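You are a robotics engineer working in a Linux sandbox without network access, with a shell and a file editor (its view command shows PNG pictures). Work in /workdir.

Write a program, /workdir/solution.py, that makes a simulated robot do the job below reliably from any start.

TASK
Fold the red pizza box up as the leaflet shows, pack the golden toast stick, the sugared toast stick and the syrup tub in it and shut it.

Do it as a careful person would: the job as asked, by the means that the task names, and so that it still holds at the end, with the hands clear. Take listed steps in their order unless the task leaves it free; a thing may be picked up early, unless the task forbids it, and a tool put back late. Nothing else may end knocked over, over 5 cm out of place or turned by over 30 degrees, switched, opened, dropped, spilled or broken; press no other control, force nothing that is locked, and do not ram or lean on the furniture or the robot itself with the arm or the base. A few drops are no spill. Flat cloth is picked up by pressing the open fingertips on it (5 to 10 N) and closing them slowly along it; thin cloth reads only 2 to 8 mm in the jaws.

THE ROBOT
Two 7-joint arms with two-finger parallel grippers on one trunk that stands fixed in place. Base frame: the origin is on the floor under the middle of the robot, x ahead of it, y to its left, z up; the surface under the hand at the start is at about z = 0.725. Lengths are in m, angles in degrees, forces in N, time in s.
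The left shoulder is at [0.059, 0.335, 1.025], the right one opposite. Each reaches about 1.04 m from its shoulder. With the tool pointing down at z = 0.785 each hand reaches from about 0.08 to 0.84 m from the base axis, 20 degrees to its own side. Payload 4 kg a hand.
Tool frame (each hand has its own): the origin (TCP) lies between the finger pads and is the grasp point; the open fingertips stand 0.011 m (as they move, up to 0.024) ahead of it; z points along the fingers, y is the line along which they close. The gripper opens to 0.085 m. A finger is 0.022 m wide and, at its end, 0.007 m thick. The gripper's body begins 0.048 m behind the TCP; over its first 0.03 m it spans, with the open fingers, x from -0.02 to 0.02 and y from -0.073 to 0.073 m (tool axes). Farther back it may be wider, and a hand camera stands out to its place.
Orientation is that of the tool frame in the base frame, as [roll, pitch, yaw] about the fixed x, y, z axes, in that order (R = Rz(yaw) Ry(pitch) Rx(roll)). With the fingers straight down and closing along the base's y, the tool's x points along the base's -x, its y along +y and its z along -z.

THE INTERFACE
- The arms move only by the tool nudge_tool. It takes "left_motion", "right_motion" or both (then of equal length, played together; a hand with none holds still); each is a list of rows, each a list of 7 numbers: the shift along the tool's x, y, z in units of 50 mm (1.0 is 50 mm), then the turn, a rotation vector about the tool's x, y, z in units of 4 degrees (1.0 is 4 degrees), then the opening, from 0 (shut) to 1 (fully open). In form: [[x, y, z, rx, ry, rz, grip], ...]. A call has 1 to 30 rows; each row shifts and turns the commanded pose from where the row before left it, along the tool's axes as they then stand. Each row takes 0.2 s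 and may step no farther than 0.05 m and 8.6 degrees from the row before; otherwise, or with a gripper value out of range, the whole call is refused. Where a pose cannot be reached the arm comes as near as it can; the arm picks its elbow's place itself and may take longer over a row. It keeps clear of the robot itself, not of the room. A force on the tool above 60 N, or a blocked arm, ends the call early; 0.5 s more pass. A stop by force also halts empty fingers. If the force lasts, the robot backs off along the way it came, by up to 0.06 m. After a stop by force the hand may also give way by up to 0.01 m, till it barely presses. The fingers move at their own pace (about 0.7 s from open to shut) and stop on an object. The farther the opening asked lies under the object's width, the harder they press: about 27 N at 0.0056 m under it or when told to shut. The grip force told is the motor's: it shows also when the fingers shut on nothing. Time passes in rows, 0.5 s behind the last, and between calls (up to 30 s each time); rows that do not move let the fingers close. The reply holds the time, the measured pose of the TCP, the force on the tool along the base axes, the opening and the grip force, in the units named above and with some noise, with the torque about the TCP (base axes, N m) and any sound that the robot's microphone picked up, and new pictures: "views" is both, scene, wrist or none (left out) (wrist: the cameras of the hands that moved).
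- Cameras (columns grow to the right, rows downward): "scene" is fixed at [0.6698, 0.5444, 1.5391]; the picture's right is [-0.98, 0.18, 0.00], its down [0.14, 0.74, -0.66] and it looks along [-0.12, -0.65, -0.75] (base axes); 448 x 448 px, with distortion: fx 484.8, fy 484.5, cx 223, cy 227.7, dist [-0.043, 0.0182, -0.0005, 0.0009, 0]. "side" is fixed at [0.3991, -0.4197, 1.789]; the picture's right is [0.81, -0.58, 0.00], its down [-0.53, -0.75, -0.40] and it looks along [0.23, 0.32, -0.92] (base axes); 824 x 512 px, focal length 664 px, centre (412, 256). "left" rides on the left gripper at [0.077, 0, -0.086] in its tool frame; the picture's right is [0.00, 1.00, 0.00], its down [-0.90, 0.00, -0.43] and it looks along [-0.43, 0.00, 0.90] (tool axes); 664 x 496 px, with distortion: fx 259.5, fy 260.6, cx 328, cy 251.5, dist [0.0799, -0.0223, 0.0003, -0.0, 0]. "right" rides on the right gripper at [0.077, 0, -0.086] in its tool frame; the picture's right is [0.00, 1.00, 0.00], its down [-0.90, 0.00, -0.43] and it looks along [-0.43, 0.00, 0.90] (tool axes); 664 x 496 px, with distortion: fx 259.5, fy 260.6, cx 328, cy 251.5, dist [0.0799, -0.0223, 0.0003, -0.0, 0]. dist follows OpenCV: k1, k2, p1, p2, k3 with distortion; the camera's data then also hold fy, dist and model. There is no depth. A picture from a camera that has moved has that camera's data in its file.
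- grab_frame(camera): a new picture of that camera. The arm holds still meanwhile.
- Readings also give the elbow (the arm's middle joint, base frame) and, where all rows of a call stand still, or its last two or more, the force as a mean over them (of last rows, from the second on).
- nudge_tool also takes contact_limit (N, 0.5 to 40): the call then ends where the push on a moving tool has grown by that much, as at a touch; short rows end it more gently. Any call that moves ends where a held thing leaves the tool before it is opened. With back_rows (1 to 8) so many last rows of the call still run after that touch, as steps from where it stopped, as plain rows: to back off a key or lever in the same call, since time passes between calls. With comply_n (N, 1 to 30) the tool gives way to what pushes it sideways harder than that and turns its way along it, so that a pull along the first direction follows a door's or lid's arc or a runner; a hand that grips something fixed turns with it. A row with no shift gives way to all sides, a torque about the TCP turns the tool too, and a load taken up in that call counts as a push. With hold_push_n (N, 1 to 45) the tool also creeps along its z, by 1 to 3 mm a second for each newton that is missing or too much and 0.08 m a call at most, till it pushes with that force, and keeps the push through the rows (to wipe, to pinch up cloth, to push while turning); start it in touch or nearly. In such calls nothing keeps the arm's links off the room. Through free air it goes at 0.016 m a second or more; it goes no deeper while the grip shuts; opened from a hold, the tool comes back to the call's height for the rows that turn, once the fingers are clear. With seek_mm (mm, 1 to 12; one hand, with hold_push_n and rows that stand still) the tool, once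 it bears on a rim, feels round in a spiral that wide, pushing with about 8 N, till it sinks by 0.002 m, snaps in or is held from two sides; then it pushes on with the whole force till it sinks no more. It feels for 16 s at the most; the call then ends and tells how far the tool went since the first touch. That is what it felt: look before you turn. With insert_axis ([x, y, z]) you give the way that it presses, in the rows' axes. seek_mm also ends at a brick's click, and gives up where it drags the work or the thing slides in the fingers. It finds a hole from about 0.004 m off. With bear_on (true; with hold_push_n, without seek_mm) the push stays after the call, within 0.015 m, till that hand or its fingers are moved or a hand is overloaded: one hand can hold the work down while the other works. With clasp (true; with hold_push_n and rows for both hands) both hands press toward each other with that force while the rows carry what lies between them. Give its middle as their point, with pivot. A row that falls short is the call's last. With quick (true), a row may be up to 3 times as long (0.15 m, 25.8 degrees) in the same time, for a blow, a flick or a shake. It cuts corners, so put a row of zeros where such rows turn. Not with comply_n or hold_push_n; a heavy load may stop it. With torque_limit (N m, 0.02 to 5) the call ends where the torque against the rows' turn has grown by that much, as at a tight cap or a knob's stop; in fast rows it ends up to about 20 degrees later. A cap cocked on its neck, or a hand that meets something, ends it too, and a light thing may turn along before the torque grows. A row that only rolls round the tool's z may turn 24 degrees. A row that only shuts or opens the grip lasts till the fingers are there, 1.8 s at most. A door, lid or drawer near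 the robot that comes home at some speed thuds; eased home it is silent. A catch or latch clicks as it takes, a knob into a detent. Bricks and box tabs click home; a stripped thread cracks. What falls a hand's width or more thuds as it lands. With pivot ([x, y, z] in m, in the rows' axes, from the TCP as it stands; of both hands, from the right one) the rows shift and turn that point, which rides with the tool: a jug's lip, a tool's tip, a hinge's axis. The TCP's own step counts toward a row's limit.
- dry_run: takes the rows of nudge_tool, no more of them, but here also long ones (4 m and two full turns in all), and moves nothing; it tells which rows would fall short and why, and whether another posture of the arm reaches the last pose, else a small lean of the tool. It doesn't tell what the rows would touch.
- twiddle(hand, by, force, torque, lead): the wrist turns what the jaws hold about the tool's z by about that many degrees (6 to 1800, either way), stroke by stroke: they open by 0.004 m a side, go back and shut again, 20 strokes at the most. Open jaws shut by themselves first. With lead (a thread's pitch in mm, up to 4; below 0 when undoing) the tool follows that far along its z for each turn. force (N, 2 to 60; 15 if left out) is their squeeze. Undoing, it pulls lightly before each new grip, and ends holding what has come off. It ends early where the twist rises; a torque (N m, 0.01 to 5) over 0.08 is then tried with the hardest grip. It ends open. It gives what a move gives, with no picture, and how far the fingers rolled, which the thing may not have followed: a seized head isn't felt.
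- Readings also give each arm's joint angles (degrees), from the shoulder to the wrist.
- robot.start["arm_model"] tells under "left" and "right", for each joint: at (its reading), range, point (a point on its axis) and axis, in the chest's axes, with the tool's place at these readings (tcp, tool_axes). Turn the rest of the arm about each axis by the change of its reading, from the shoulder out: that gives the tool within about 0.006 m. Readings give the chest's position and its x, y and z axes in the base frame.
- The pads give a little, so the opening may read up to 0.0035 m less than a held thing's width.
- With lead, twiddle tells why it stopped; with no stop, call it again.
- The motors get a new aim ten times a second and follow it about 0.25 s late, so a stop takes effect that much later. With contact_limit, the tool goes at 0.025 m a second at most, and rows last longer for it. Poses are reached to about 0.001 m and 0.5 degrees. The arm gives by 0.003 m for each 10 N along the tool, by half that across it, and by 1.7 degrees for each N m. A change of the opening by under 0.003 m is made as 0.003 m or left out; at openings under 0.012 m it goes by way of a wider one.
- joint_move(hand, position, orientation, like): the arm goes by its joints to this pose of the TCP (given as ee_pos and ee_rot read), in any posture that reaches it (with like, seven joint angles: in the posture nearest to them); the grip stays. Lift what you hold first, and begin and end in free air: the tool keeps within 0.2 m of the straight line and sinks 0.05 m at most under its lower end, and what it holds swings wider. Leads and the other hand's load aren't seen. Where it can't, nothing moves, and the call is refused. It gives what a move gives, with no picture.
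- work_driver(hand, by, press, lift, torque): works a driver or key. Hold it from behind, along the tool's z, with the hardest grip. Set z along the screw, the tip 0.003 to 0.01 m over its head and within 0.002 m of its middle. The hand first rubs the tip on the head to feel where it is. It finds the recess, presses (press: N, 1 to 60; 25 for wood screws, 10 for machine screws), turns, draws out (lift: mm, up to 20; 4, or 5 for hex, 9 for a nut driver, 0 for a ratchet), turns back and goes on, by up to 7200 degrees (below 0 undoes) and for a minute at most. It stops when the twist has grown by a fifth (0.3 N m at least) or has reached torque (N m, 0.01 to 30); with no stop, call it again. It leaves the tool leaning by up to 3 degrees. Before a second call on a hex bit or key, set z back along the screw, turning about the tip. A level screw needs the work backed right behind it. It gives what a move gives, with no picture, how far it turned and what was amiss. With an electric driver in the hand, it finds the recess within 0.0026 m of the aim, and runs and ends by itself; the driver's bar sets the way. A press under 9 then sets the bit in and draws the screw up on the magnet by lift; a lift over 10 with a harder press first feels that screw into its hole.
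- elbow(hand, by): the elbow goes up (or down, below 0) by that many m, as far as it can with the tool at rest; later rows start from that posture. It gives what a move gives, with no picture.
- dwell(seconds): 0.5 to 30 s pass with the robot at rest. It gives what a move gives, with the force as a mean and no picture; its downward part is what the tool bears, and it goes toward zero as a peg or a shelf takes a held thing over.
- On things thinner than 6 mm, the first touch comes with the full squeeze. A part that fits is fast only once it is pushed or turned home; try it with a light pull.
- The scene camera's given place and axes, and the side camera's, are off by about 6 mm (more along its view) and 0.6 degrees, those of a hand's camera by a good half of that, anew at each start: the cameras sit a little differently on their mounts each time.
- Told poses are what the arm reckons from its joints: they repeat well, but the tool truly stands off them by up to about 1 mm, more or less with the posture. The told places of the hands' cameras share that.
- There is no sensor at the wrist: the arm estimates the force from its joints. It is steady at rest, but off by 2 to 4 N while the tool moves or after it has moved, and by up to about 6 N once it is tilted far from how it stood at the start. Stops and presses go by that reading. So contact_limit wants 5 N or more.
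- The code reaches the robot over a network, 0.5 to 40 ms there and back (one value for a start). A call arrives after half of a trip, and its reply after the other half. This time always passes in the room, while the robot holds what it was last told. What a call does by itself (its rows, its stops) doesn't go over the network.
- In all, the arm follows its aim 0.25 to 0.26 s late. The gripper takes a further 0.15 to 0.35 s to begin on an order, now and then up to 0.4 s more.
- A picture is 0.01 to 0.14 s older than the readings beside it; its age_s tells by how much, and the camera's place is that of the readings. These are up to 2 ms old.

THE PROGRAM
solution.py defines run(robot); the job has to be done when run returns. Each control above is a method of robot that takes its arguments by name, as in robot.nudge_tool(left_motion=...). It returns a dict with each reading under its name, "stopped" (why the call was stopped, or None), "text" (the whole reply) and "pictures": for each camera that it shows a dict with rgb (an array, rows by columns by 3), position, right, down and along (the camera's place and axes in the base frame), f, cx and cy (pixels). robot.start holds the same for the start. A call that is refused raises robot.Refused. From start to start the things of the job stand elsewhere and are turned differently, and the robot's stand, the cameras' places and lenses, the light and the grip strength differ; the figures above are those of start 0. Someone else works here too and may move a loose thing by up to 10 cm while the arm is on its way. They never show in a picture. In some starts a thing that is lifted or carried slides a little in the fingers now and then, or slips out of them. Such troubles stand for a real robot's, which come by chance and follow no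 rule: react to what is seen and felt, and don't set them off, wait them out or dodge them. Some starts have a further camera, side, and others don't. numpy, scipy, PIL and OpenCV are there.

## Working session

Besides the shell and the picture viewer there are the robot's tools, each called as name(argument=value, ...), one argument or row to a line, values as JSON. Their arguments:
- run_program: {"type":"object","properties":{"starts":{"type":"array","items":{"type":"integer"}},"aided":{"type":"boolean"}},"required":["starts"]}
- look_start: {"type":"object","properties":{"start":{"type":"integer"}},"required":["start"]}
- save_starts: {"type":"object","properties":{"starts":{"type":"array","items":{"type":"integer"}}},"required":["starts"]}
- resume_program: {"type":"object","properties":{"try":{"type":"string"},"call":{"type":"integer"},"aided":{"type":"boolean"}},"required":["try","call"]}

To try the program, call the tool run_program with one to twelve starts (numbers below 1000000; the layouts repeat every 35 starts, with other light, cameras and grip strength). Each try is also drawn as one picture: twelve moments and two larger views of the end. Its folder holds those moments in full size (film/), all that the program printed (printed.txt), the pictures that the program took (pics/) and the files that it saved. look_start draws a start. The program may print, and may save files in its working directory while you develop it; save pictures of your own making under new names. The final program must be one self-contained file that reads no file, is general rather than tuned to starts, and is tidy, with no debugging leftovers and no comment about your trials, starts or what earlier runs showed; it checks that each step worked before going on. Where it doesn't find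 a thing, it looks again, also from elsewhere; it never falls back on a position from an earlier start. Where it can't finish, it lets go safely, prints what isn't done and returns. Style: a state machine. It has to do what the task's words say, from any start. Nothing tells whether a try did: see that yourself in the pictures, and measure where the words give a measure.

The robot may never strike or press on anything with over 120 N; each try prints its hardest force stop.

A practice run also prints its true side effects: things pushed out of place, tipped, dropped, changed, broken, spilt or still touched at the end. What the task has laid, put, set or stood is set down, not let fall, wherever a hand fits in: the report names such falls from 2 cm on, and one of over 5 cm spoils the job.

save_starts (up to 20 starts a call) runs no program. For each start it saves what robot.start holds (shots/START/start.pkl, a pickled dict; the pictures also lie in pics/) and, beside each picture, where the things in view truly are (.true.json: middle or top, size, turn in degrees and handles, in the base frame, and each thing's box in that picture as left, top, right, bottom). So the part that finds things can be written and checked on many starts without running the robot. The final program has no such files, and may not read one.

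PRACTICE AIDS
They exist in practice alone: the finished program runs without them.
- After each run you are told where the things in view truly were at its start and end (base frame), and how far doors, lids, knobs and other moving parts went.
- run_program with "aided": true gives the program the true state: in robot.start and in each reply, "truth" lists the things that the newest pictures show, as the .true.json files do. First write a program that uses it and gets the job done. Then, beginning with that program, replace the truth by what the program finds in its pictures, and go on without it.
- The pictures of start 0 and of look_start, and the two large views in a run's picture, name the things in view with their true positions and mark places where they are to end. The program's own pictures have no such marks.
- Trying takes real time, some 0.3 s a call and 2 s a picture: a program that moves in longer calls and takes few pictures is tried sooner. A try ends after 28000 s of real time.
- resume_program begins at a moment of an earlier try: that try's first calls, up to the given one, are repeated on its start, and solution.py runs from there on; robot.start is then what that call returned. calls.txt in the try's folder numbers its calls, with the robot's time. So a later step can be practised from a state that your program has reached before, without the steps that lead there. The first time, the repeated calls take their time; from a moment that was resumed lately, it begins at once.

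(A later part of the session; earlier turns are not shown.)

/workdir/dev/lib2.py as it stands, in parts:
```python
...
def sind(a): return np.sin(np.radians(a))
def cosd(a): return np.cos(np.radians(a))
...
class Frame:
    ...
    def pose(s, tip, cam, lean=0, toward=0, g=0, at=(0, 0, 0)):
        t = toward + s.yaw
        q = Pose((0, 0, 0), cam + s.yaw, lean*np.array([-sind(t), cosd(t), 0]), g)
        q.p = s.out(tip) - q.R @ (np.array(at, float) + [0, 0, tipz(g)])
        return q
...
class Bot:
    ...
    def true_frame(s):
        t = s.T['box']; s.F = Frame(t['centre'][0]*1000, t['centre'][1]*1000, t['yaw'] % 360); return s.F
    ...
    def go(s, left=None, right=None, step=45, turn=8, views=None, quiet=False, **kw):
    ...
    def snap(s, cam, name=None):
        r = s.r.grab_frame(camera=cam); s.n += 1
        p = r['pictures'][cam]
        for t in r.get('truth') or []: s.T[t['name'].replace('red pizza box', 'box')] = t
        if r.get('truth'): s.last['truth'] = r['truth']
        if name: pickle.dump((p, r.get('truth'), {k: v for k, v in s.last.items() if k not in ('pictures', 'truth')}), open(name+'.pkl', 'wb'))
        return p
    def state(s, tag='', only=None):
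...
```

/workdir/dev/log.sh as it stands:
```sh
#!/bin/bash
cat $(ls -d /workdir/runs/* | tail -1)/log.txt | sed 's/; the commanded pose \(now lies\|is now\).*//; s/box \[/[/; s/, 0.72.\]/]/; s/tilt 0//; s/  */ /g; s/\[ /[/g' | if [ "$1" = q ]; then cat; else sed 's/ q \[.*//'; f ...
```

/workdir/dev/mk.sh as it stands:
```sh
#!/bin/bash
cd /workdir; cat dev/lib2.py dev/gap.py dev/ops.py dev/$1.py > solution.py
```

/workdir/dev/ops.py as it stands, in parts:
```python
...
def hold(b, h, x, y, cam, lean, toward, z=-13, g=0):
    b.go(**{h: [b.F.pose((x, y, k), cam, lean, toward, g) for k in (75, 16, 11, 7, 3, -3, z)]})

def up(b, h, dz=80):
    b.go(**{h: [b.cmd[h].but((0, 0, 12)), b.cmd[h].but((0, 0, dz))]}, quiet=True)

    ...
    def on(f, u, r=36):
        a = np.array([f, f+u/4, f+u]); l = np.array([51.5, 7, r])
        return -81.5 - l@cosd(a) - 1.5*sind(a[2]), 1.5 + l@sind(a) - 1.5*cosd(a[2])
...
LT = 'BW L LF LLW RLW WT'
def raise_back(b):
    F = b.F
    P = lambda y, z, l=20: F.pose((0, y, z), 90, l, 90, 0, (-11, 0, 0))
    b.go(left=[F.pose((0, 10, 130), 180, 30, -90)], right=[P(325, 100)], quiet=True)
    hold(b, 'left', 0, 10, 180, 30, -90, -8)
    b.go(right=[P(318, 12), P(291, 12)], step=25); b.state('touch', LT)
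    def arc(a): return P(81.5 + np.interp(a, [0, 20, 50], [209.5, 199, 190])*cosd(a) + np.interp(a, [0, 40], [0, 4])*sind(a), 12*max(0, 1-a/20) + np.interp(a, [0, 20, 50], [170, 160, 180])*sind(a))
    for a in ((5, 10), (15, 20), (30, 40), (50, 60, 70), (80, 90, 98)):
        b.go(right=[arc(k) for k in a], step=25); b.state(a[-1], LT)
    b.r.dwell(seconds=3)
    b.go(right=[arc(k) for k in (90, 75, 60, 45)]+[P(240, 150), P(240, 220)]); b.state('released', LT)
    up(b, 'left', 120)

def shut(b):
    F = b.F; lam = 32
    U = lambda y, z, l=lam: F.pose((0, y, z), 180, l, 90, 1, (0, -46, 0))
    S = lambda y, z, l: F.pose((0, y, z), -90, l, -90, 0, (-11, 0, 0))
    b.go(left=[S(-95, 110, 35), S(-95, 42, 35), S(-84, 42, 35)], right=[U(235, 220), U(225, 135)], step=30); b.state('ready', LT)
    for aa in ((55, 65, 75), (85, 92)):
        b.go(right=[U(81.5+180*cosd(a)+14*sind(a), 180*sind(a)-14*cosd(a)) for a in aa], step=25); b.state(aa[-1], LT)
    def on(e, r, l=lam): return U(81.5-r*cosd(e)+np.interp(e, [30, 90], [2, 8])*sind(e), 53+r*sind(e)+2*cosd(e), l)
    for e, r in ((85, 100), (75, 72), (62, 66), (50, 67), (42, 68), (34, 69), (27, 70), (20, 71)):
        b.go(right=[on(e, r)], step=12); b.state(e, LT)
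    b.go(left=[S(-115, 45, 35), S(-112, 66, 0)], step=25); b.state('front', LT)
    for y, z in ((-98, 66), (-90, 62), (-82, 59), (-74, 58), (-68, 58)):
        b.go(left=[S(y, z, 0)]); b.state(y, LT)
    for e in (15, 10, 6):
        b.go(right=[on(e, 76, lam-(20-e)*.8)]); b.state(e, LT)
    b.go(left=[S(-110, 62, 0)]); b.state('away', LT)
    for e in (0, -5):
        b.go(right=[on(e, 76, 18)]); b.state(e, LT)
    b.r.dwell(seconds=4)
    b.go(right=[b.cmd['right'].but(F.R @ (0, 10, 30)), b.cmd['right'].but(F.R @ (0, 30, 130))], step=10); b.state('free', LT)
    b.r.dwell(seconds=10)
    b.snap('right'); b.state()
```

```bash
cd /workdir; python - <<'E'
s=open('dev/ops.py').read()
a=s.index("def raise_back(b):"); b=s.index("def shut(b):")
s=s[:a]+'''def raise_back(b):
    F = b.F
    def P(a, g=0, dz=0): return F.pose((70, 81.5+165*cosd(a)-16*sind(a), 1.5+165*sind(a)+16*cosd(a)+dz), 90, g=g, lean=np.interp(a, [0, 90], [0, 10]), toward=0)
    b.go(left=[F.pose((-20, -10, 130), 180, 25, -110)], right=[P(0, .4, 80)], quiet=True)
    hold(b, 'left', -20, -10, 180, 25, -110, -8)
    b.go(right=[P(0, .4)]+[P(0)]*4); b.state('gripped', LT)
    for a in ((5, 10), (15, 20), (30, 40), (50, 60, 70), (80, 88, 92)):
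        b.go(right=[P(k) for k in a], step=25); b.state(a[-1], LT)
    b.r.dwell(seconds=4)
    b.go(right=[P(k) for k in (80, 70, 60, 52)]); b.state('back', LT)
    b.go(right=[P(52, .4)]*3+[P(52, .4, 80)]); b.state('released', LT)
    up(b, 'left', 120)

'''+s[b:]
open('dev/ops.py','w').write(s)
E
dev/mk.sh e8
```

```text
(no output)
```

resume_program(
  try="runs/029_start26",
  call=73,
  aided=true,
)

```text
start 26: the program ran to its end; ended at 298 s after 63 calls; force stops 0; side effects: none; picture: runs/037_start26/film.png
truly, at the start (base frame, m): red pizza box middle [0.563, -0.149, 0.726], turned -177.0 degrees; golden toast stick middle [0.529, 0.118, 0.743], turned -84.0 degrees; red pizza box inside top [0.563, -0.151, 0.728], turned -177.0 degrees; sugared toast stick middle [0.589, 0.12, 0.743], turned -93.0 degrees; syrup tub middle [0.654, 0.122, 0.747], turned -88.0 degrees; purple straw middle [0.62, 0.3, 0.8], turned 0.0 degrees; yellow straw middle [0.67, 0.3, 0.8], turned 0.0 degrees; red pizza box back wall middle [0.567, -0.257, 0.726], turned to -0.0 degrees (shut 90.0, open 0.0); red pizza box left back ear middle [0.669, -0.252, 0.726], turned to 0.0 degrees (shut 90.0, open 0.0); green straw middle [0.72, 0.3, 0.8], turned 0.0 degrees; red pizza box lid middle [0.572, -0.358, 0.726], turned to 0.0 degrees (shut 90.0, open 0.0); red pizza box right back ear middle [0.465, -0.261, 0.726], turned to 0.0 degrees (shut 90.0, open 0.0); purple straw cap middle [0.605, 0.37, 0.735], turned -90.0 degrees; straw holder middle [0.67, 0.3, 0.741], turned 0.0 degrees; red pizza box left lid wing middle [0.664, -0.358, 0.726], turned to 0.0 degrees (shut 90.0, open 0.0); red pizza box left side middle [0.665, -0.145, 0.726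], turned to -0.0 degrees (shut 90.0, open 0.0)
truly, at the end (base frame, m): red pizza box middle [0.507, -0.155, 0.726], turned 180.0 degrees; golden toast stick middle [0.529, 0.118, 0.743], turned -84.0 degrees; red pizza box inside top [0.507, -0.157, 0.728], turned 180.0 degrees; sugared toast stick middle [0.589, 0.12, 0.743], turned -93.0 degrees; syrup tub middle [0.654, 0.122, 0.747], turned -88.0 degrees; red pizza box lid flap middle [0.506, -0.453, 0.744], turned to 54.9 degrees (shut 90.0, open 0.0); red pizza box back wall middle [0.506, -0.263, 0.726], turned to 0.0 degrees (shut 90.0, open 0.0); red pizza box lid middle [0.506, -0.365, 0.726], turned to -0.0 degrees (shut 90.0, open 0.0); red pizza box right lid wing middle [0.437, -0.368, 0.746], turned to 96.6 degrees (shut 90.0, open 0.0); red pizza box right back ear middle [0.458, -0.233, 0.752], turned to 91.3 degrees (shut 90.0, open 0.0); red pizza box left back ear middle [0.555, -0.236, 0.752], turned to 84.8 degrees (shut 90.0, open 0.0); red pizza box left lid wing middle [0.577, -0.368, 0.746], turned to 93.6 degrees (shut 90.0, open 0.0); red pizza box right side middle [0.43, -0.155, 0.752], turned to 89.0 degrees (shut 90.0, open 0.0); red pizza box left side middle [0.583, -0.156, 0.752], turned to 89.0 degrees (shut 90.0, open 0.0); red pizza box wall top middle [0.507, -0.077, 0.778], turned to 85.9 degrees (shut 90.0, open 0.0); red pizza box inner wall middle [0.507, -0.081, 0.753], turned to 93.3 degrees (shut 90.0, open 0.0)
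truly, parts that move: red pizza box back wall turns from 90 (shut) to 0 (open) degrees: -0 at the start, -1 to 0.3 on the way, 0 at the end; red pizza box left back ear turns from 90 (shut) to 0 (open) degrees: 0 at the start, 0 to 85 on the way, 84.8 at the end; red pizza box lid turns from 90 (shut) to 0 (open) degrees: 0 at the start, -0.3 to 0.2 on the way, -0 at the end; red pizza box right back ear turns from 90 (shut) to 0 (open) degrees: 0 at the start, 0 to 91.5 on the way, 91.3 at the end; red pizza box left lid wing turns from 90 (shut) to 0 (open) degrees: 0 at the start, 0 to 160.5 on the way, 93.6 at the end; red pizza box left side turns from 90 (shut) to 0 (open) degrees: -0 at the start, -0 to 89.1 on the way, 89 at the end; red pizza box right side turns from 90 (shut) to 0 (open) degrees: 83.2 at the start, 82.9 to 89.1 on the way, 89 at the end; red pizza box inner wall turns from 90 (shut) to 0 (open) degrees: 22.1 at the start, 22.1 to 123.2 on the way, 93.3 at the end
```

```bash
cd /workdir; dev/log.sh | sed -n '16,60p'; dev/log.sh | tail -2
```

```text
[11] l tip [41.8 -72.5 23.5] err [-0.1 5.2 6.4] 0.7 F [-0.9 6. 10.4] w 23.2
 pinched [0.527, -0.18] -177.0 RFE=90 WT=39 IW=117 FW=90 RS=86 LS=86 LFE=90
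[13] r tip [-52. -76.1 66.1] err [0. -0.1 0.1] 0.2 F [-1.4 -1.2 1.2] w 0.0
[14] r tip [-52.4 -76.5 57.1] err [-0.3 -0.4 11.1] 0.3 F [2. -0.1 18.3] w 0.0
 46 [0.527, -0.181] -177.0 RFE=90 IW=120 WT=60 FW=90 LFE=90 RS=88 LS=88
[15] r tip [-52.5 -76.8 56.9] err [-0.5 -0.7 18.7] 0.3 F [5.7 1.3 29.7] w 0.0
 38.15 [0.527, -0.181] -177.0 tilt 1 RFE=90 IW=119 WT=61 FW=90 LFE=90 RS=88 LS=88
 !! ['heard: click, click']
[16] l tip [39.9 -78.3 7.5] err [-1.8 -0.3 10.4] 0.8 F [1.2 -5.9 20.2] w 9.2
 drag [0.527, -0.181] -177.0 tilt 1 RFE=90 IW=94 FW=90 LFE=90 WT=86 RS=89 LS=89
[17] l tip [39.5 -80.4 11.6] err [-2.6 -2.4 -5.4] 0.3 F [-6.4 0.7 1.4] w 9.6
[18] r tip [-52.1 30.2 100.9] err [-0.1 0.3 0.9] 0.3 F [-0.9 0.8 0.3] w 0.0
 lifted [0.525, -0.181, 0.733] -177.0 tilt 2 RFE=90 IW=93 FW=90 WT=88 RS=89 LFE=90 LS=89
[19] l tip [61.5 -113.5 17.4] err [-0.7 -1.1 -0.6] 0.2 F [-0.4 -1.3 1.4] w 9.6
 carried [0.499, -0.15, 0.735] 180.0 tilt 2 RFE=90 IW=93 FW=90 WT=88 RS=89 LFE=90 LS=89
[20] l tip [61.6 -112.7 99.4] err [-0.6 -0.3 -0.6] 0.2 F [-1.2 -2.3 0.3] w 34.4
 free [0.499, -0.149] 180.0 WT=86 RFE=90 IW=93 FW=89 LS=89 RS=89 LFE=90
[21] r tip [0. 230. 150.3] err [-0. 0.2 0.3] 0.4 F [-1.6 2. 0.6] w 0.0
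 [0.499, -0.149] 180.0 WT=86 RFE=90 IW=93 FW=89 RS=89 LS=89 L=-0 RBE=91 LF=0 LLW=0 RLW=0 LBE=85
[25] l tip [39.6 195.1 4.9] err [-0.4 2.6 24.6] 1.4 F [4.1 -9.4 29.8] w 0.0
[27] l tip [40.2 195.9 4.9] err [3.9 3.4 24.7] 1.5 F [8. -9.9 31.4] w 0.0
[27] r tip [-126.1 206. 4.4] err [-11.4 0.9 5.4] 1.7 F [-16.5 1.5 -0.8] w 0.0
 shift 2.1 r 29.4
[28] r tip [-114.4 206.2 30.4] err [-10.3 1.1 7.9] 1.4 F [-13.3 1.4 5.3] w 0.0
 pried [0.5, -0.154] 180.0 LLW=45 L=0 RLW=0 BW=-0 LF=0
 shift 1.3
 sprung [0.5, -0.154] 180.0 LLW=19 L=0 RLW=0 BW=-0 LF=0
[31] r tip [-54.4 205.6 11.3] err [-1.4 0.6 3.6] 0.3 F [-1.7 0.2 6.4] w 0.0
 168 [0.5, -0.154] 180.0 LLW=160 L=0 RLW=0 BW=-0 LF=0
[32] r tip [-54.4 205.7 11. ] err [-1.4 0.7 3.3] 0.3 F [-1.7 0.2 6. ] w 0.0
 waited [0.5, -0.154] 180.0 LLW=160 L=0 RLW=0 BW=-0 LF=0
 released [0.5, -0.154] -180.0 L=0 RLW=0 LLW=94 BW=-0 LF=0
[37] l tip [-42.3 195.5 2.9] err [-2.2 3.1 22.7] 1.0 F [3.9 -5.9 25. ] w 0.0
[39] l tip [-42.3 195.6 3.1] err [-11.5 3. 22.8] 2.0 F [-7.4 -0. 21.3] w 0.0
[39] r tip [123.9 205.2 0.1] err [9.4 0.2 1.1] 1.2 F [17.3 0.4 11.6] w 0.0
 shift -0.1 r 31.6
[40] r tip [114.5 206.4 22.9] err [11.1 1.3 -1.3] 1.7 F [19.2 0.6 5.5] w 0.0
 pried [0.504, -0.156] -180.0 LLW=94 RLW=32 L=0 BW=-0 LF=0
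 shift -2.7
 sprung [0.504, -0.156] -180.0 LLW=94 L=0 RLW=11 BW=-0 LF=0
[43] r tip [51.9 205.3 8.2] err [-1. 0.3 0.5] 0.1 F [2.2 -0.2 4.4] w 0.0
 168 [0.507, -0.157] -180.0 RLW=165 LLW=94 L=0 BW=-0 LF=0
[44] r tip [51.9 205.3 8.1] err [-1. 0.3 0.4] 0.2 F [2. -0.1 3.9] w 0.0
 waited [0.507, -0.157] -180.0 RLW=165 LLW=94 L=0 BW=-0 LF=0
 released [0.507, -0.157] -180.0 LLW=94 L=0 BW=-0 RLW=97 LF=0
 released [0.507, -0.158] -180.0 L=0 BW=-0 RLW=97 LF=55 LLW=94
 [0.507, -0.155] 180.0 LF=55 BW=0 L=-0 RLW=97 RBE=91 LLW=94 RS=89 LS=89 WT=86 IW=93 FW=89 RFE=90
```

```bash
cd /workdir; tail -2 runs/037_start26/calls.txt; cat > dev/e11.py <<'E'

def main(robot):
    b = Bot(robot); F = b.true_frame(); b.state()
    raise_back(b)
    b.snap('right'); b.state(); b.true_frame()
    shut(b)
E
python - <<'E'
s=open('dev/ops.py').read()
s=s.replace("right=[U(235, 220), U(225, 135)]","right=[U(235, 220, 10), U(225, 135, 10)]")
s=s.replace("180*sind(a)-14*cosd(a)) for a in aa]","180*sind(a)-14*cosd(a), np.interp(a, [50, 90], [10, lam])) for a in aa]")
open('dev/ops.py','w').write(s)
E
dev/mk.sh e11
```

```text
135 298.5 s nudge_tool
136 298.5 s grab_frame
```

resume_program(
  try="runs/037_start26",
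  call=136,
  aided=true,
)

```text
start 26: the program ran to its end; ended at 363 s after 40 calls; force stops 0; side effects: none; picture: runs/038_start26/film.png
truly, at the start (base frame, m): red pizza box middle [0.563, -0.149, 0.726], turned -177.0 degrees; golden toast stick middle [0.529, 0.118, 0.743], turned -84.0 degrees; red pizza box inside top [0.563, -0.151, 0.728], turned -177.0 degrees; sugared toast stick middle [0.589, 0.12, 0.743], turned -93.0 degrees; syrup tub middle [0.654, 0.122, 0.747], turned -88.0 degrees; purple straw middle [0.62, 0.3, 0.8], turned 0.0 degrees; yellow straw middle [0.67, 0.3, 0.8], turned 0.0 degrees; red pizza box back wall middle [0.567, -0.257, 0.726], turned to -0.0 degrees (shut 90.0, open 0.0); red pizza box left back ear middle [0.669, -0.252, 0.726], turned to 0.0 degrees (shut 90.0, open 0.0); green straw middle [0.72, 0.3, 0.8], turned 0.0 degrees; red pizza box lid middle [0.572, -0.358, 0.726], turned to 0.0 degrees (shut 90.0, open 0.0); red pizza box right back ear middle [0.465, -0.261, 0.726], turned to 0.0 degrees (shut 90.0, open 0.0); purple straw cap middle [0.605, 0.37, 0.735], turned -90.0 degrees; straw holder middle [0.67, 0.3, 0.741], turned 0.0 degrees; red pizza box left lid wing middle [0.664, -0.358, 0.726], turned to 0.0 degrees (shut 90.0, open 0.0); red pizza box left side middle [0.665, -0.145, 0.726], turned to -0.0 degrees (shut 90.0, open 0.0)
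truly, at the end (base frame, m): red pizza box middle [0.506, -0.148, 0.726], turned -180.0 degrees; golden toast stick middle [0.529, 0.118, 0.743], turned -84.0 degrees; red pizza box inside top [0.506, -0.15, 0.728], turned -180.0 degrees; sugared toast stick middle [0.589, 0.12, 0.743], turned -93.0 degrees; syrup tub middle [0.654, 0.122, 0.747], turned -88.0 degrees; red pizza box wall top middle [0.505, -0.07, 0.778], turned to 89.5 degrees (shut 90.0, open 0.0); red pizza box front wall middle [0.505, -0.067, 0.752], turned to 89.4 degrees (shut 90.0, open 0.0); red pizza box inner wall middle [0.505, -0.074, 0.752], turned to 89.7 degrees (shut 90.0, open 0.0); red pizza box right front ear middle [0.458, -0.07, 0.752], turned to 89.6 degrees (shut 90.0, open 0.0); red pizza box left front ear middle [0.553, -0.07, 0.752], turned to 89.6 degrees (shut 90.0, open 0.0); red pizza box right lid wing middle [0.434, -0.33, 0.814], turned to 87.5 degrees (shut 90.0, open 0.0); red pizza box lid middle [0.507, -0.337, 0.796], turned to -0.7 degrees (shut 90.0, open 0.0); red pizza box left lid wing middle [0.578, -0.329, 0.814], turned to 93.6 degrees (shut 90.0, open 0.0); red pizza box right side middle [0.429, -0.149, 0.752], turned to 89.4 degrees (shut 90.0, open 0.0); red pizza box left side middle [0.583, -0.148, 0.752], turned to 89.4 degrees (shut 90.0, open 0.0); red pizza box right back ear middle [0.458, -0.226, 0.752], turned to 91.1 degrees (shut 90.0, open 0.0)
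truly, parts that move: red pizza box back wall turns from 90 (shut) to 0 (open) degrees: -0 at the start, -1 to 84 on the way, 33.3 at the end; red pizza box left back ear turns from 90 (shut) to 0 (open) degrees: 0 at the start, 0 to 85.1 on the way, 85 at the end; red pizza box lid turns from 90 (shut) to 0 (open) degrees: 0 at the start, -3.8 to 6.6 on the way, -0.7 at the end; red pizza box right back ear turns from 90 (shut) to 0 (open) degrees: 0 at the start, 0 to 91.5 on the way, 91.1 at the end; red pizza box left lid wing turns from 90 (shut) to 0 (open) degrees: 0 at the start, 0 to 160.5 on the way, 93.6 at the end; red pizza box left side turns from 90 (shut) to 0 (open) degrees: -0 at the start, -0 to 89.4 on the way, 89.4 at the end; red pizza box right side turns from 90 (shut) to 0 (open) degrees: 83.2 at the start, 82.9 to 89.4 on the way, 89.4 at the end; red pizza box inner wall turns from 90 (shut) to 0 (open) degrees: 22.1 at the start, 22.1 to 123.2 on the way, 89.7 at the end
```

```bash
cd /workdir; dev/log.sh
```

```text
 [0.507, -0.155] 180.0 LF=55 BW=0 L=-0 RLW=97 RBE=91 LLW=94 RS=89 LS=89 WT=86 IW=93 FW=89 RFE=90
[2] l tip [-23.3 -6.7 10.5] err [-2.7 3.9 18.9] 2.1 F [4.2 0.1 26.1] w 0.0
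[3] r tip [70.5 247.1 17.4] err [0.4 0.6 -0.1] 0.4 F [-0. 3.8 1.2] w 3.2
 gripped [0.507, -0.156] -180.0 RLW=90 WT=91 L=-0 LF=55 BW=0 LLW=94
[4] r tip [70.9 243.2 45.4] err [0.8 1.8 -0.5] 0.5 F [0.2 5.7 -0.4] w 3.2
 10 [0.508, -0.155, 0.731] -180.0 tilt 4 RLW=89 WT=91 L=-2 LF=55 BW=4 LLW=94
[5] r tip [70.9 233. 72.7] err [0.7 1.7 -0.2] 0.8 F [1. 5.1 -1.5] w 3.2
 20 [0.508, -0.155, 0.731] -180.0 tilt 4 RLW=88 WT=91 LF=55 L=3 BW=11 LLW=94
[6] r tip [71.7 199.2 119.3] err [1.4 1.3 -0.5] 1.1 F [1.7 3.9 -0.1] w 4.0
 40 [0.508, -0.154, 0.731] -180.0 tilt 4 RLW=87 WT=91 LF=55 L=4 BW=30 LLW=94
[7] r tip [71.1 124.1 161.4] err [0.7 0.9 -0.6] 1.4 F [-0.4 2.9 -1. ] w 6.0
 70 [0.508, -0.153, 0.732] 180.0 tilt 4 RLW=88 WT=91 LF=55 L=-2 BW=62 LLW=94
[8] r tip [71.3 59.8 165.8] err [0.9 -0.3 0. ] 1.4 F [-0.2 2.9 1.5] w 7.2
 92 [0.507, -0.153, 0.73] 179.0 tilt 3 RLW=90 WT=91 LF=49 L=-4 BW=84 LLW=94
[9] r tip [71.1 168.6 141.6] err [0.8 -1.6 0.3] 1.2 F [1.4 -1.8 0.5] w 4.8
 back [0.509, -0.153, 0.73] -180.0 tilt 3 RLW=87 WT=92 LF=49 L=7 BW=40 LLW=94
[10] r tip [70.2 170.3 222.2] err [0.4 -0.1 0.8] 0.4 F [0.9 0.5 0.1] w 34.0
 released [0.509, -0.153] -180.0 tilt 1 WT=92 BW=35 LF=49 RLW=88 L=-0 LLW=94
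 [0.505, -0.148] -180.0 WT=90 LS=89 IW=89 FW=89 LBE=85 RFE=90 RS=89 RLW=88 RBE=91 LF=49 BW=32
[13] l tip [-0.2 -93.3 36.3] err [-0.3 -0.3 0.5] 0.2 F [-2.2 0.5 0.6] w 0.0
[13] r tip [0.3 269.5 128.8] err [0.3 -0.8 1.8] 0.2 F [-0.3 1.6 1.1] w 85.3
 ready [0.505, -0.148] -180.0 LF=49 WT=90 L=-1 LLW=94 RLW=88
[14] r tip [-0.5 186. 155.2] err [-0.4 2.2 3.5] 0.9 F [-0.1 5.6 3.5] w 85.6
 75 [0.506, -0.145] -180.0 WT=90 LF=106 L=3 LLW=94 RLW=88 BW=37
[15] r tip [0.2 127.4 157.5] err [0.2 -0.8 1.5] 0.2 F [0.5 0.4 1. ] w 85.3
 92 [0.506, -0.148] -180.0 WT=90 L=-1 RLW=88 LLW=94 LF=62 BW=33
[16] r tip [0.4 118. 129.9] err [0.4 -1.3 1.5] 0.1 F [0.8 -0.4 0.9] w 85.3
 85 [0.506, -0.148] -180.0 WT=90 L=-1 RLW=88 LLW=94 BW=33 LF=62
[17] r tip [0.3 106.2 99.9] err [0.3 -2. 1.2] 0.1 F [-0.1 -0.4 1.1] w 85.3
 75 [0.506, -0.148] -180.0 WT=90 L=-1 BW=33 RLW=88 LLW=94
[18] r tip [-0.2 92.9 89. ] err [-0.2 -1.2 1.2] 0.1 F [0.1 -0.3 0.4] w 85.3
 62 [0.506, -0.148] -180.0 WT=90 BW=33 L=-1 LLW=94 RLW=88
[19] r tip [-0. 79.4 82.3] err [0. -1.1 1.1] 0.1 F [-0.5 0.1 0.6] w 85.3
 50 [0.506, -0.148] -180.0 WT=90 BW=33 L=-1 LLW=94 RLW=88
[20] r tip [-0.2 70.5 77. ] err [-0.2 -1.6 1.4] 0.2 F [-0.3 1.1 0.5] w 85.3
 42 [0.506, -0.148] -180.0 WT=90 BW=33 L=-1 LLW=94
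[21] r tip [0.4 63.5 70. ] err [0.4 -1.2 1.1] 0.1 F [-0.2 0.4 1.6] w 85.3
 34 [0.506, -0.148] -180.0 WT=90 BW=33 L=-1 RLW=88
[22] r tip [0.5 57.7 63.1] err [0.5 -1.4 0.9] 0.1 F [0.1 0.9 1.5] w 85.3
 27 [0.506, -0.148] -180.0 WT=90 BW=33 L=-1 LLW=94
[23] r tip [-0. 53. 56.3] err [0. -1.5 1.5] 0.2 F [-0.6 1. 1. ] w 85.3
 20 [0.506, -0.148] -180.0 WT=90 BW=33 L=-1 LLW=94
[24] l tip [-0.7 -124.5 65.9] err [-0.8 -1.6 -0.1] 0.4 F [0.1 -1.6 1. ] w 0.0
 front [0.506, -0.148] -180.0 WT=90 BW=33 L=-1 LLW=94
[25] l tip [-0.2 -108.6 66.4] err [-0.3 0.3 0.4] 0.3 F [-1.4 -2.4 0. ] w 0.0
 -98 [0.506, -0.148] -180.0 WT=90 BW=33 L=-1 LLW=94
[26] l tip [-0.5 -101.5 61.8] err [-0.6 -0.5 -0.2] 0.2 F [-1.3 -3. 0.2] w 0.0
 -90 [0.506, -0.148] -180.0 WT=90 BW=33 L=-1 LLW=94
[27] l tip [-0.7 -93.3 59. ] err [-0.8 -0.4 0. ] 0.3 F [0.1 -1. 0.6] w 0.0
 -82 [0.506, -0.148] -180.0 WT=90 BW=33 L=-1 LLW=94
[28] l tip [-0.3 -84.4 58.4] err [-0.4 0.5 0.4] 0.3 F [-1.1 -1.3 0.7] w 0.0
 -74 [0.506, -0.148] -180.0 WT=90 BW=33 L=-1 LLW=94
[29] l tip [-0.1 -79.1 58. ] err [-0.2 -0.2 0. ] 0.3 F [-0.4 -1.9 1.5] w 0.0
 -68 [0.506, -0.148] -180.0 WT=90 BW=33 L=-1 LLW=94
[30] r tip [-0.1 48.3 53.8] err [-0.1 -0.9 0.8] 0.2 F [-0.6 0.8 1.1] w 85.3
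 15 [0.506, -0.148] -180.0 WT=90 BW=33 L=-1 LLW=94
[31] r tip [0.1 48.1 50.6] err [0.1 -0.9 1.1] 0.1 F [-0.9 0.3 0.1] w 85.3
 10 [0.506, -0.148] -180.0 WT=90 BW=33 L=-1 LLW=94
[32] r tip [0.1 48.1 48.2] err [0.1 -1. 1.6] 0.2 F [0.4 0.2 -0.1] w 85.3
 6 [0.506, -0.148] -180.0 WT=90 BW=33 L=-1 LLW=94
[33] l tip [-0.5 -121.2 63. ] err [-0.6 -0.3 1. ] 0.4 F [-1. 0.1 0.7] w 0.0
 away [0.506, -0.148] -180.0 WT=90 BW=33 L=-1 LLW=94
[34] r tip [0.2 48.4 42.3] err [0.2 -0.8 1.5] 0.2 F [-0.3 -0.1 0.1] w 85.3
 0 [0.506, -0.148] -180.0 WT=90 BW=33 L=-1 LLW=94
[35] r tip [-0.1 48.3 35.5] err [-0.1 -1.1 1.3] 0.2 F [-0.6 -0.7 1.4] w 85.3
 -5 [0.506, -0.148] -180.0 WT=90 BW=33 L=-1 LLW=94
[36] r tip [0.4 78. 165.7] err [0.4 -1.4 1.5] 0.2 F [-0.2 0.5 -0.1] w 85.3
 free [0.506, -0.148] -180.0 WT=90 RLW=88 L=-1 LLW=94
 [0.506, -0.148] -180.0 WT=90 FW=89 IW=90 RFE=90 LFE=90 RLW=88 L=-1 LLW=94 RS=89 LS=89 RBE=91
```

```bash
cd /workdir; python - <<'E'
s=open('dev/ops.py').read()
a=s.index("    b.go(left=[S(-95, 110, 35)"); b=s.index("    def on(e, r, l=lam)")
s=s[:a]+'''    def behind(a):
        l = np.interp(a, [45, 90], [8, lam]); u = max(a, 90-l)
        return U(81.5+207*cosd(a)-22*cosd(u)+5, 207*sind(a)-22*sind(u), l)
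    b.go(left=[S(-95, 110, 35), S(-95, 42, 35), S(-84, 42, 35)], right=[U(300, 220, 8), U(300, 80, 8)], step=30); b.state('ready', LT)
    for aa in ((28, 35, 45), (55, 65, 75), (85, 92)):
        b.go(right=[behind(a) for a in aa], step=25); b.state(aa[-1], LT)
'''+s[b:]
open('dev/ops.py','w').write(s)
E
cat > dev/e11.py <<'E'

def main(robot):
    b = Bot(robot); F = b.true_frame(); b.state()
    shut(b)
E
dev/mk.sh e11; sed -n 144,152p runs/038_start26/calls.txt
```

```text
144 311.1 s nudge_tool
145 315.6 s dwell
146 316.9 s nudge_tool
147 319.2 s nudge_tool
148 320.5 s nudge_tool
149 320.5 s grab_frame
150 324.9 s nudge_tool
151 326.6 s nudge_tool
152 327.7 s nudge_tool
```

resume_program(
  try="runs/038_start26",
  call=149,
  aided=true,
)

```text
start 26: the program ran to its end; ended at 367 s after 28 calls; force stops 0; side effects: none; picture: runs/039_start26/film.png
truly, at the start (base frame, m): red pizza box middle [0.563, -0.149, 0.726], turned -177.0 degrees; golden toast stick middle [0.529, 0.118, 0.743], turned -84.0 degrees; red pizza box inside top [0.563, -0.151, 0.728], turned -177.0 degrees; sugared toast stick middle [0.589, 0.12, 0.743], turned -93.0 degrees; syrup tub middle [0.654, 0.122, 0.747], turned -88.0 degrees; purple straw middle [0.62, 0.3, 0.8], turned 0.0 degrees; yellow straw middle [0.67, 0.3, 0.8], turned 0.0 degrees; red pizza box back wall middle [0.567, -0.257, 0.726], turned to -0.0 degrees (shut 90.0, open 0.0); red pizza box left back ear middle [0.669, -0.252, 0.726], turned to 0.0 degrees (shut 90.0, open 0.0); green straw middle [0.72, 0.3, 0.8], turned 0.0 degrees; red pizza box lid middle [0.572, -0.358, 0.726], turned to 0.0 degrees (shut 90.0, open 0.0); red pizza box right back ear middle [0.465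, -0.261, 0.726], turned to 0.0 degrees (shut 90.0, open 0.0); purple straw cap middle [0.605, 0.37, 0.735], turned -90.0 degrees; straw holder middle [0.67, 0.3, 0.741], turned 0.0 degrees; red pizza box left lid wing middle [0.664, -0.358, 0.726], turned to 0.0 degrees (shut 90.0, open 0.0); red pizza box left side middle [0.665, -0.145, 0.726], turned to -0.0 degrees (shut 90.0, open 0.0)
truly, at the end (base frame, m): red pizza box middle [0.505, -0.141, 0.726], turned -180.0 degrees; golden toast stick middle [0.529, 0.118, 0.743], turned -84.0 degrees; red pizza box inside top [0.505, -0.143, 0.728], turned -180.0 degrees; sugared toast stick middle [0.589, 0.12, 0.743], turned -93.0 degrees; syrup tub middle [0.654, 0.122, 0.747], turned -88.0 degrees; red pizza box wall top middle [0.505, -0.063, 0.778], turned to 90.2 degrees (shut 90.0, open 0.0); red pizza box front wall middle [0.505, -0.059, 0.752], turned to 89.4 degrees (shut 90.0, open 0.0); red pizza box inner wall middle [0.505, -0.067, 0.752], turned to 89.0 degrees (shut 90.0, open 0.0); red pizza box lid flap middle [0.505, -0.071, 0.75], turned to 84.9 degrees (shut 90.0, open 0.0); red pizza box left front ear middle [0.552, -0.062, 0.752], turned to 89.6 degrees (shut 90.0, open 0.0); red pizza box lid middle [0.505, -0.148, 0.774], turned to 94.8 degrees (shut 90.0, open 0.0); red pizza box back wall middle [0.506, -0.224, 0.752], turned to 87.7 degrees (shut 90.0, open 0.0); red pizza box left lid wing middle [0.576, -0.145, 0.754], turned to 93.1 degrees (shut 90.0, open 0.0); red pizza box left side middle [0.582, -0.141, 0.752], turned to 89.7 degrees (shut 90.0, open 0.0); red pizza box right side middle [0.429, -0.142, 0.752], turned to 89.7 degrees (shut 90.0, open 0.0); red pizza box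 right lid wing middle [0.432, -0.146, 0.754], turned to 88.0 degrees (shut 90.0, open 0.0)
truly, parts that move: red pizza box back wall turns from 90 (shut) to 0 (open) degrees: -0 at the start, -0 to 90.5 on the way, 87.7 at the end; red pizza box left back ear turns from 90 (shut) to 0 (open) degrees: 0 at the start, 0 to 90.1 on the way, 89.5 at the end; red pizza box lid turns from 90 (shut) to 0 (open) degrees: 0 at the start, -3.8 to 94.8 on the way, 94.8 at the end; red pizza box right back ear turns from 90 (shut) to 0 (open) degrees: 0 at the start, 0 to 91.3 on the way, 89.5 at the end; red pizza box left lid wing turns from 90 (shut) to 0 (open) degrees: 0 at the start, 0 to 93.6 on the way, 93.1 at the end; red pizza box left side turns from 90 (shut) to 0 (open) degrees: -0 at the start, -0 to 89.7 on the way, 89.7 at the end; red pizza box lid flap turns from 90 (shut) to 0 (open) degrees: 54.9 at the start, 49.2 to 106.1 on the way, 84.9 at the end; red pizza box right lid wing turns from 90 (shut) to 0 (open) degrees: 96.6 at the start, 86.8 to 96.6 on the way, 88 at the end
```

```bash
cd /workdir; dev/log.sh
```

```text
 [0.505, -0.148] -180.0 WT=90 LS=89 IW=89 FW=89 LBE=85 RFE=90 RS=89 RLW=88 RBE=91 LF=49 BW=32
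[1] l tip [0.6 -94. 36. ] err [0.6 -1. 0.3] 0.2 F [-2.3 1.2 0.2] w 0.0
[1] r tip [0.6 345.7 73.9] err [0.6 0.1 0.3] 0.5 F [0.2 0.6 1.6] w 85.3
 ready [0.505, -0.148] -180.0 WT=90 LF=49 L=-1 LLW=94 RLW=88
[2] r tip [0.2 275.6 119.1] err [0.2 0.2 0.9] 0.5 F [-0.8 0.2 -0.6] w 85.3
 45 [0.505, -0.147] -180.0 WT=90 LF=50 L=2 LLW=94 RLW=88
[3] r tip [0.3 176.5 160.4] err [0.3 0. 0.4] 0.3 F [0.2 2.5 -0.3] w 85.3
 75 [0.505, -0.148] 180.0 tilt 1 WT=90 L=5 LF=51 LLW=94 RLW=88 BW=72
[4] r tip [-0.2 119.9 159.6] err [-0.2 0.7 -0.8] 0.5 F [-0.1 0.9 1.6] w 85.3
 92 [0.505, -0.148] 180.0 tilt 1 WT=90 L=7 LF=51 LLW=94 RLW=88 BW=86
[5] r tip [0.1 119.9 129.3] err [0.1 0.6 1. ] 0.5 F [0.4 1. 1.2] w 85.3
 85 [0.505, -0.147] -180.0 WT=90 L=7 LLW=94 RLW=88 LF=51 BW=87
[6] r tip [1. 108.7 99.2] err [0.9 0.5 0.5] 0.4 F [0.3 0.6 2.1] w 85.3
 75 [0.505, -0.147] -180.0 WT=90 L=11 BW=90 LLW=94 RLW=88 LF=51
[7] r tip [0.4 94.7 89.3] err [0.4 0.6 1.5] 0.4 F [0.1 1.4 3. ] w 85.3
 62 [0.505, -0.147] -180.0 WT=90 L=24 BW=90 LLW=94 RLW=88
[8] r tip [0.5 81.5 81.3] err [0.5 1. 0.1] 0.3 F [-0.1 2.2 1.2] w 85.3
 50 [0.505, -0.147] 180.0 WT=90 L=37 BW=90 LLW=94 RLW=88
[9] r tip [0.8 73.3 75.9] err [0.8 1.2 0.3] 0.3 F [-0. 2.2 0.3] w 85.6
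 42 [0.505, -0.147] 180.0 WT=90 L=44 BW=90 LLW=94 RLW=88 LF=51
[10] r tip [0.7 65.5 69.7] err [0.7 0.8 0.8] 0.2 F [0.6 1.3 1.2] w 85.6
 34 [0.505, -0.147] 180.0 WT=90 BW=90 L=52 LF=51 LLW=94 RLW=88
[11] r tip [0.4 59.5 62.3] err [0.4 0.4 0.1] 0.2 F [1.4 1.9 2.2] w 85.3
 27 [0.505, -0.147] -180.0 WT=90 BW=90 L=61 LF=51 LLW=94 RLW=88
[12] r tip [0. 55.5 55.2] err [-0. 1. 0.4] 0.2 F [0.6 2.1 2.4] w 85.3
 20 [0.506, -0.147] -180.0 WT=90 BW=90 LF=51 L=68 LLW=94 RLW=88
[13] l tip [0.4 -122.9 66.5] err [0.4 0.1 0.5] 0.1 F [0.1 1.2 1.1] w 0.0
 front [0.505, -0.147] -180.0 BW=90 LF=51 L=68 WT=90 LLW=94 RLW=88
[14] l tip [0.3 -109.6 67.4] err [0.3 -0.6 1.4] 0.1 F [-1. -4.1 1.2] w 0.0
 -98 [0.506, -0.147] -180.0 LF=56 BW=90 WT=90 L=67 LLW=94 RLW=88
[15] l tip [-0.5 -101.8 63. ] err [-0.5 -0.8 1. ] 0.1 F [-2.9 -2.8 1.8] w 0.0
 -90 [0.506, -0.147] -180.0 LF=71 WT=90 BW=90 L=66 LLW=94 RLW=88
[16] l tip [-0.1 -93. 60.2] err [-0.1 -0. 1.2] 0.0 F [-1.6 -3. 1.8] w 0.0
 -82 [0.506, -0.147] -180.0 LF=87 WT=90 BW=90 L=67 LLW=94 RLW=88
[17] l tip [-0.2 -85.1 58.9] err [-0.2 -0.1 0.9] 0.1 F [-2.4 -2.4 1.5] w 0.0
 -74 [0.506, -0.147] -180.0 LF=98 WT=90 BW=90 L=67 LLW=94 RLW=88
[18] l tip [0.3 -79.4 58.6] err [0.3 -0.4 0.6] 0.1 F [-1.4 -1.6 -0.2] w 0.0
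 -68 [0.506, -0.147] -180.0 LF=106 WT=90 BW=90 L=67 LLW=94 RLW=88
[19] r tip [0.2 50.2 54.6] err [0.2 1. 1.6] 0.3 F [1.3 3.4 4.8] w 86.3
 15 [0.506, -0.146] -180.0 LF=106 WT=90 BW=90 L=72 LLW=94 RLW=88
[20] r tip [-0. 50.6 51.6] err [-0. 1.6 2.1] 0.3 F [-0. 2.6 5.3] w 86.3
 10 [0.506, -0.146] -180.0 LF=104 WT=90 BW=88 L=78 LLW=94 RLW=88
[21] r tip [-0.1 50.6 49.4] err [-0.1 1.5 2.8] 0.2 F [0.6 2.4 5.6] w 86.0
 6 [0.506, -0.147] -180.0 LF=100 WT=90 BW=87 L=83 LLW=94 RLW=88
[22] l tip [0.4 -120.6 62.3] err [0.4 0.4 0.3] 0.0 F [-1.6 -2.3 1.2] w 0.0
 away [0.505, -0.141] -180.0 BW=87 WT=90 L=86 LF=92 LLW=93 RLW=88
[23] r tip [0.4 49.9 41.7] err [0.4 0.7 0.9] 0.1 F [-0.4 1.4 1.8] w 85.3
 0 [0.505, -0.141] -180.0 BW=87 WT=90 L=91 LF=88 LLW=93 RLW=88
[24] r tip [0.3 49.6 36.4] err [0.3 0.2 2.2] 0.2 F [1.2 0.9 5.3] w 85.3
 -5 [0.505, -0.141] -180.0 BW=88 WT=90 L=95 LF=85 LLW=93 RLW=88
[25] r tip [-0.1 79.4 164.8] err [-0.1 -0.1 0.7] 0.3 F [0.4 0.8 0.3] w 85.3
 free [0.505, -0.141] -180.0 WT=90 LF=85 L=95 BW=88 LLW=93 RLW=88
 [0.505, -0.141] -180.0 WT=90 FW=89 IW=89 LF=85 LFE=90 L=95 BW=88 LLW=93 LS=90 RS=90 RLW=88
```

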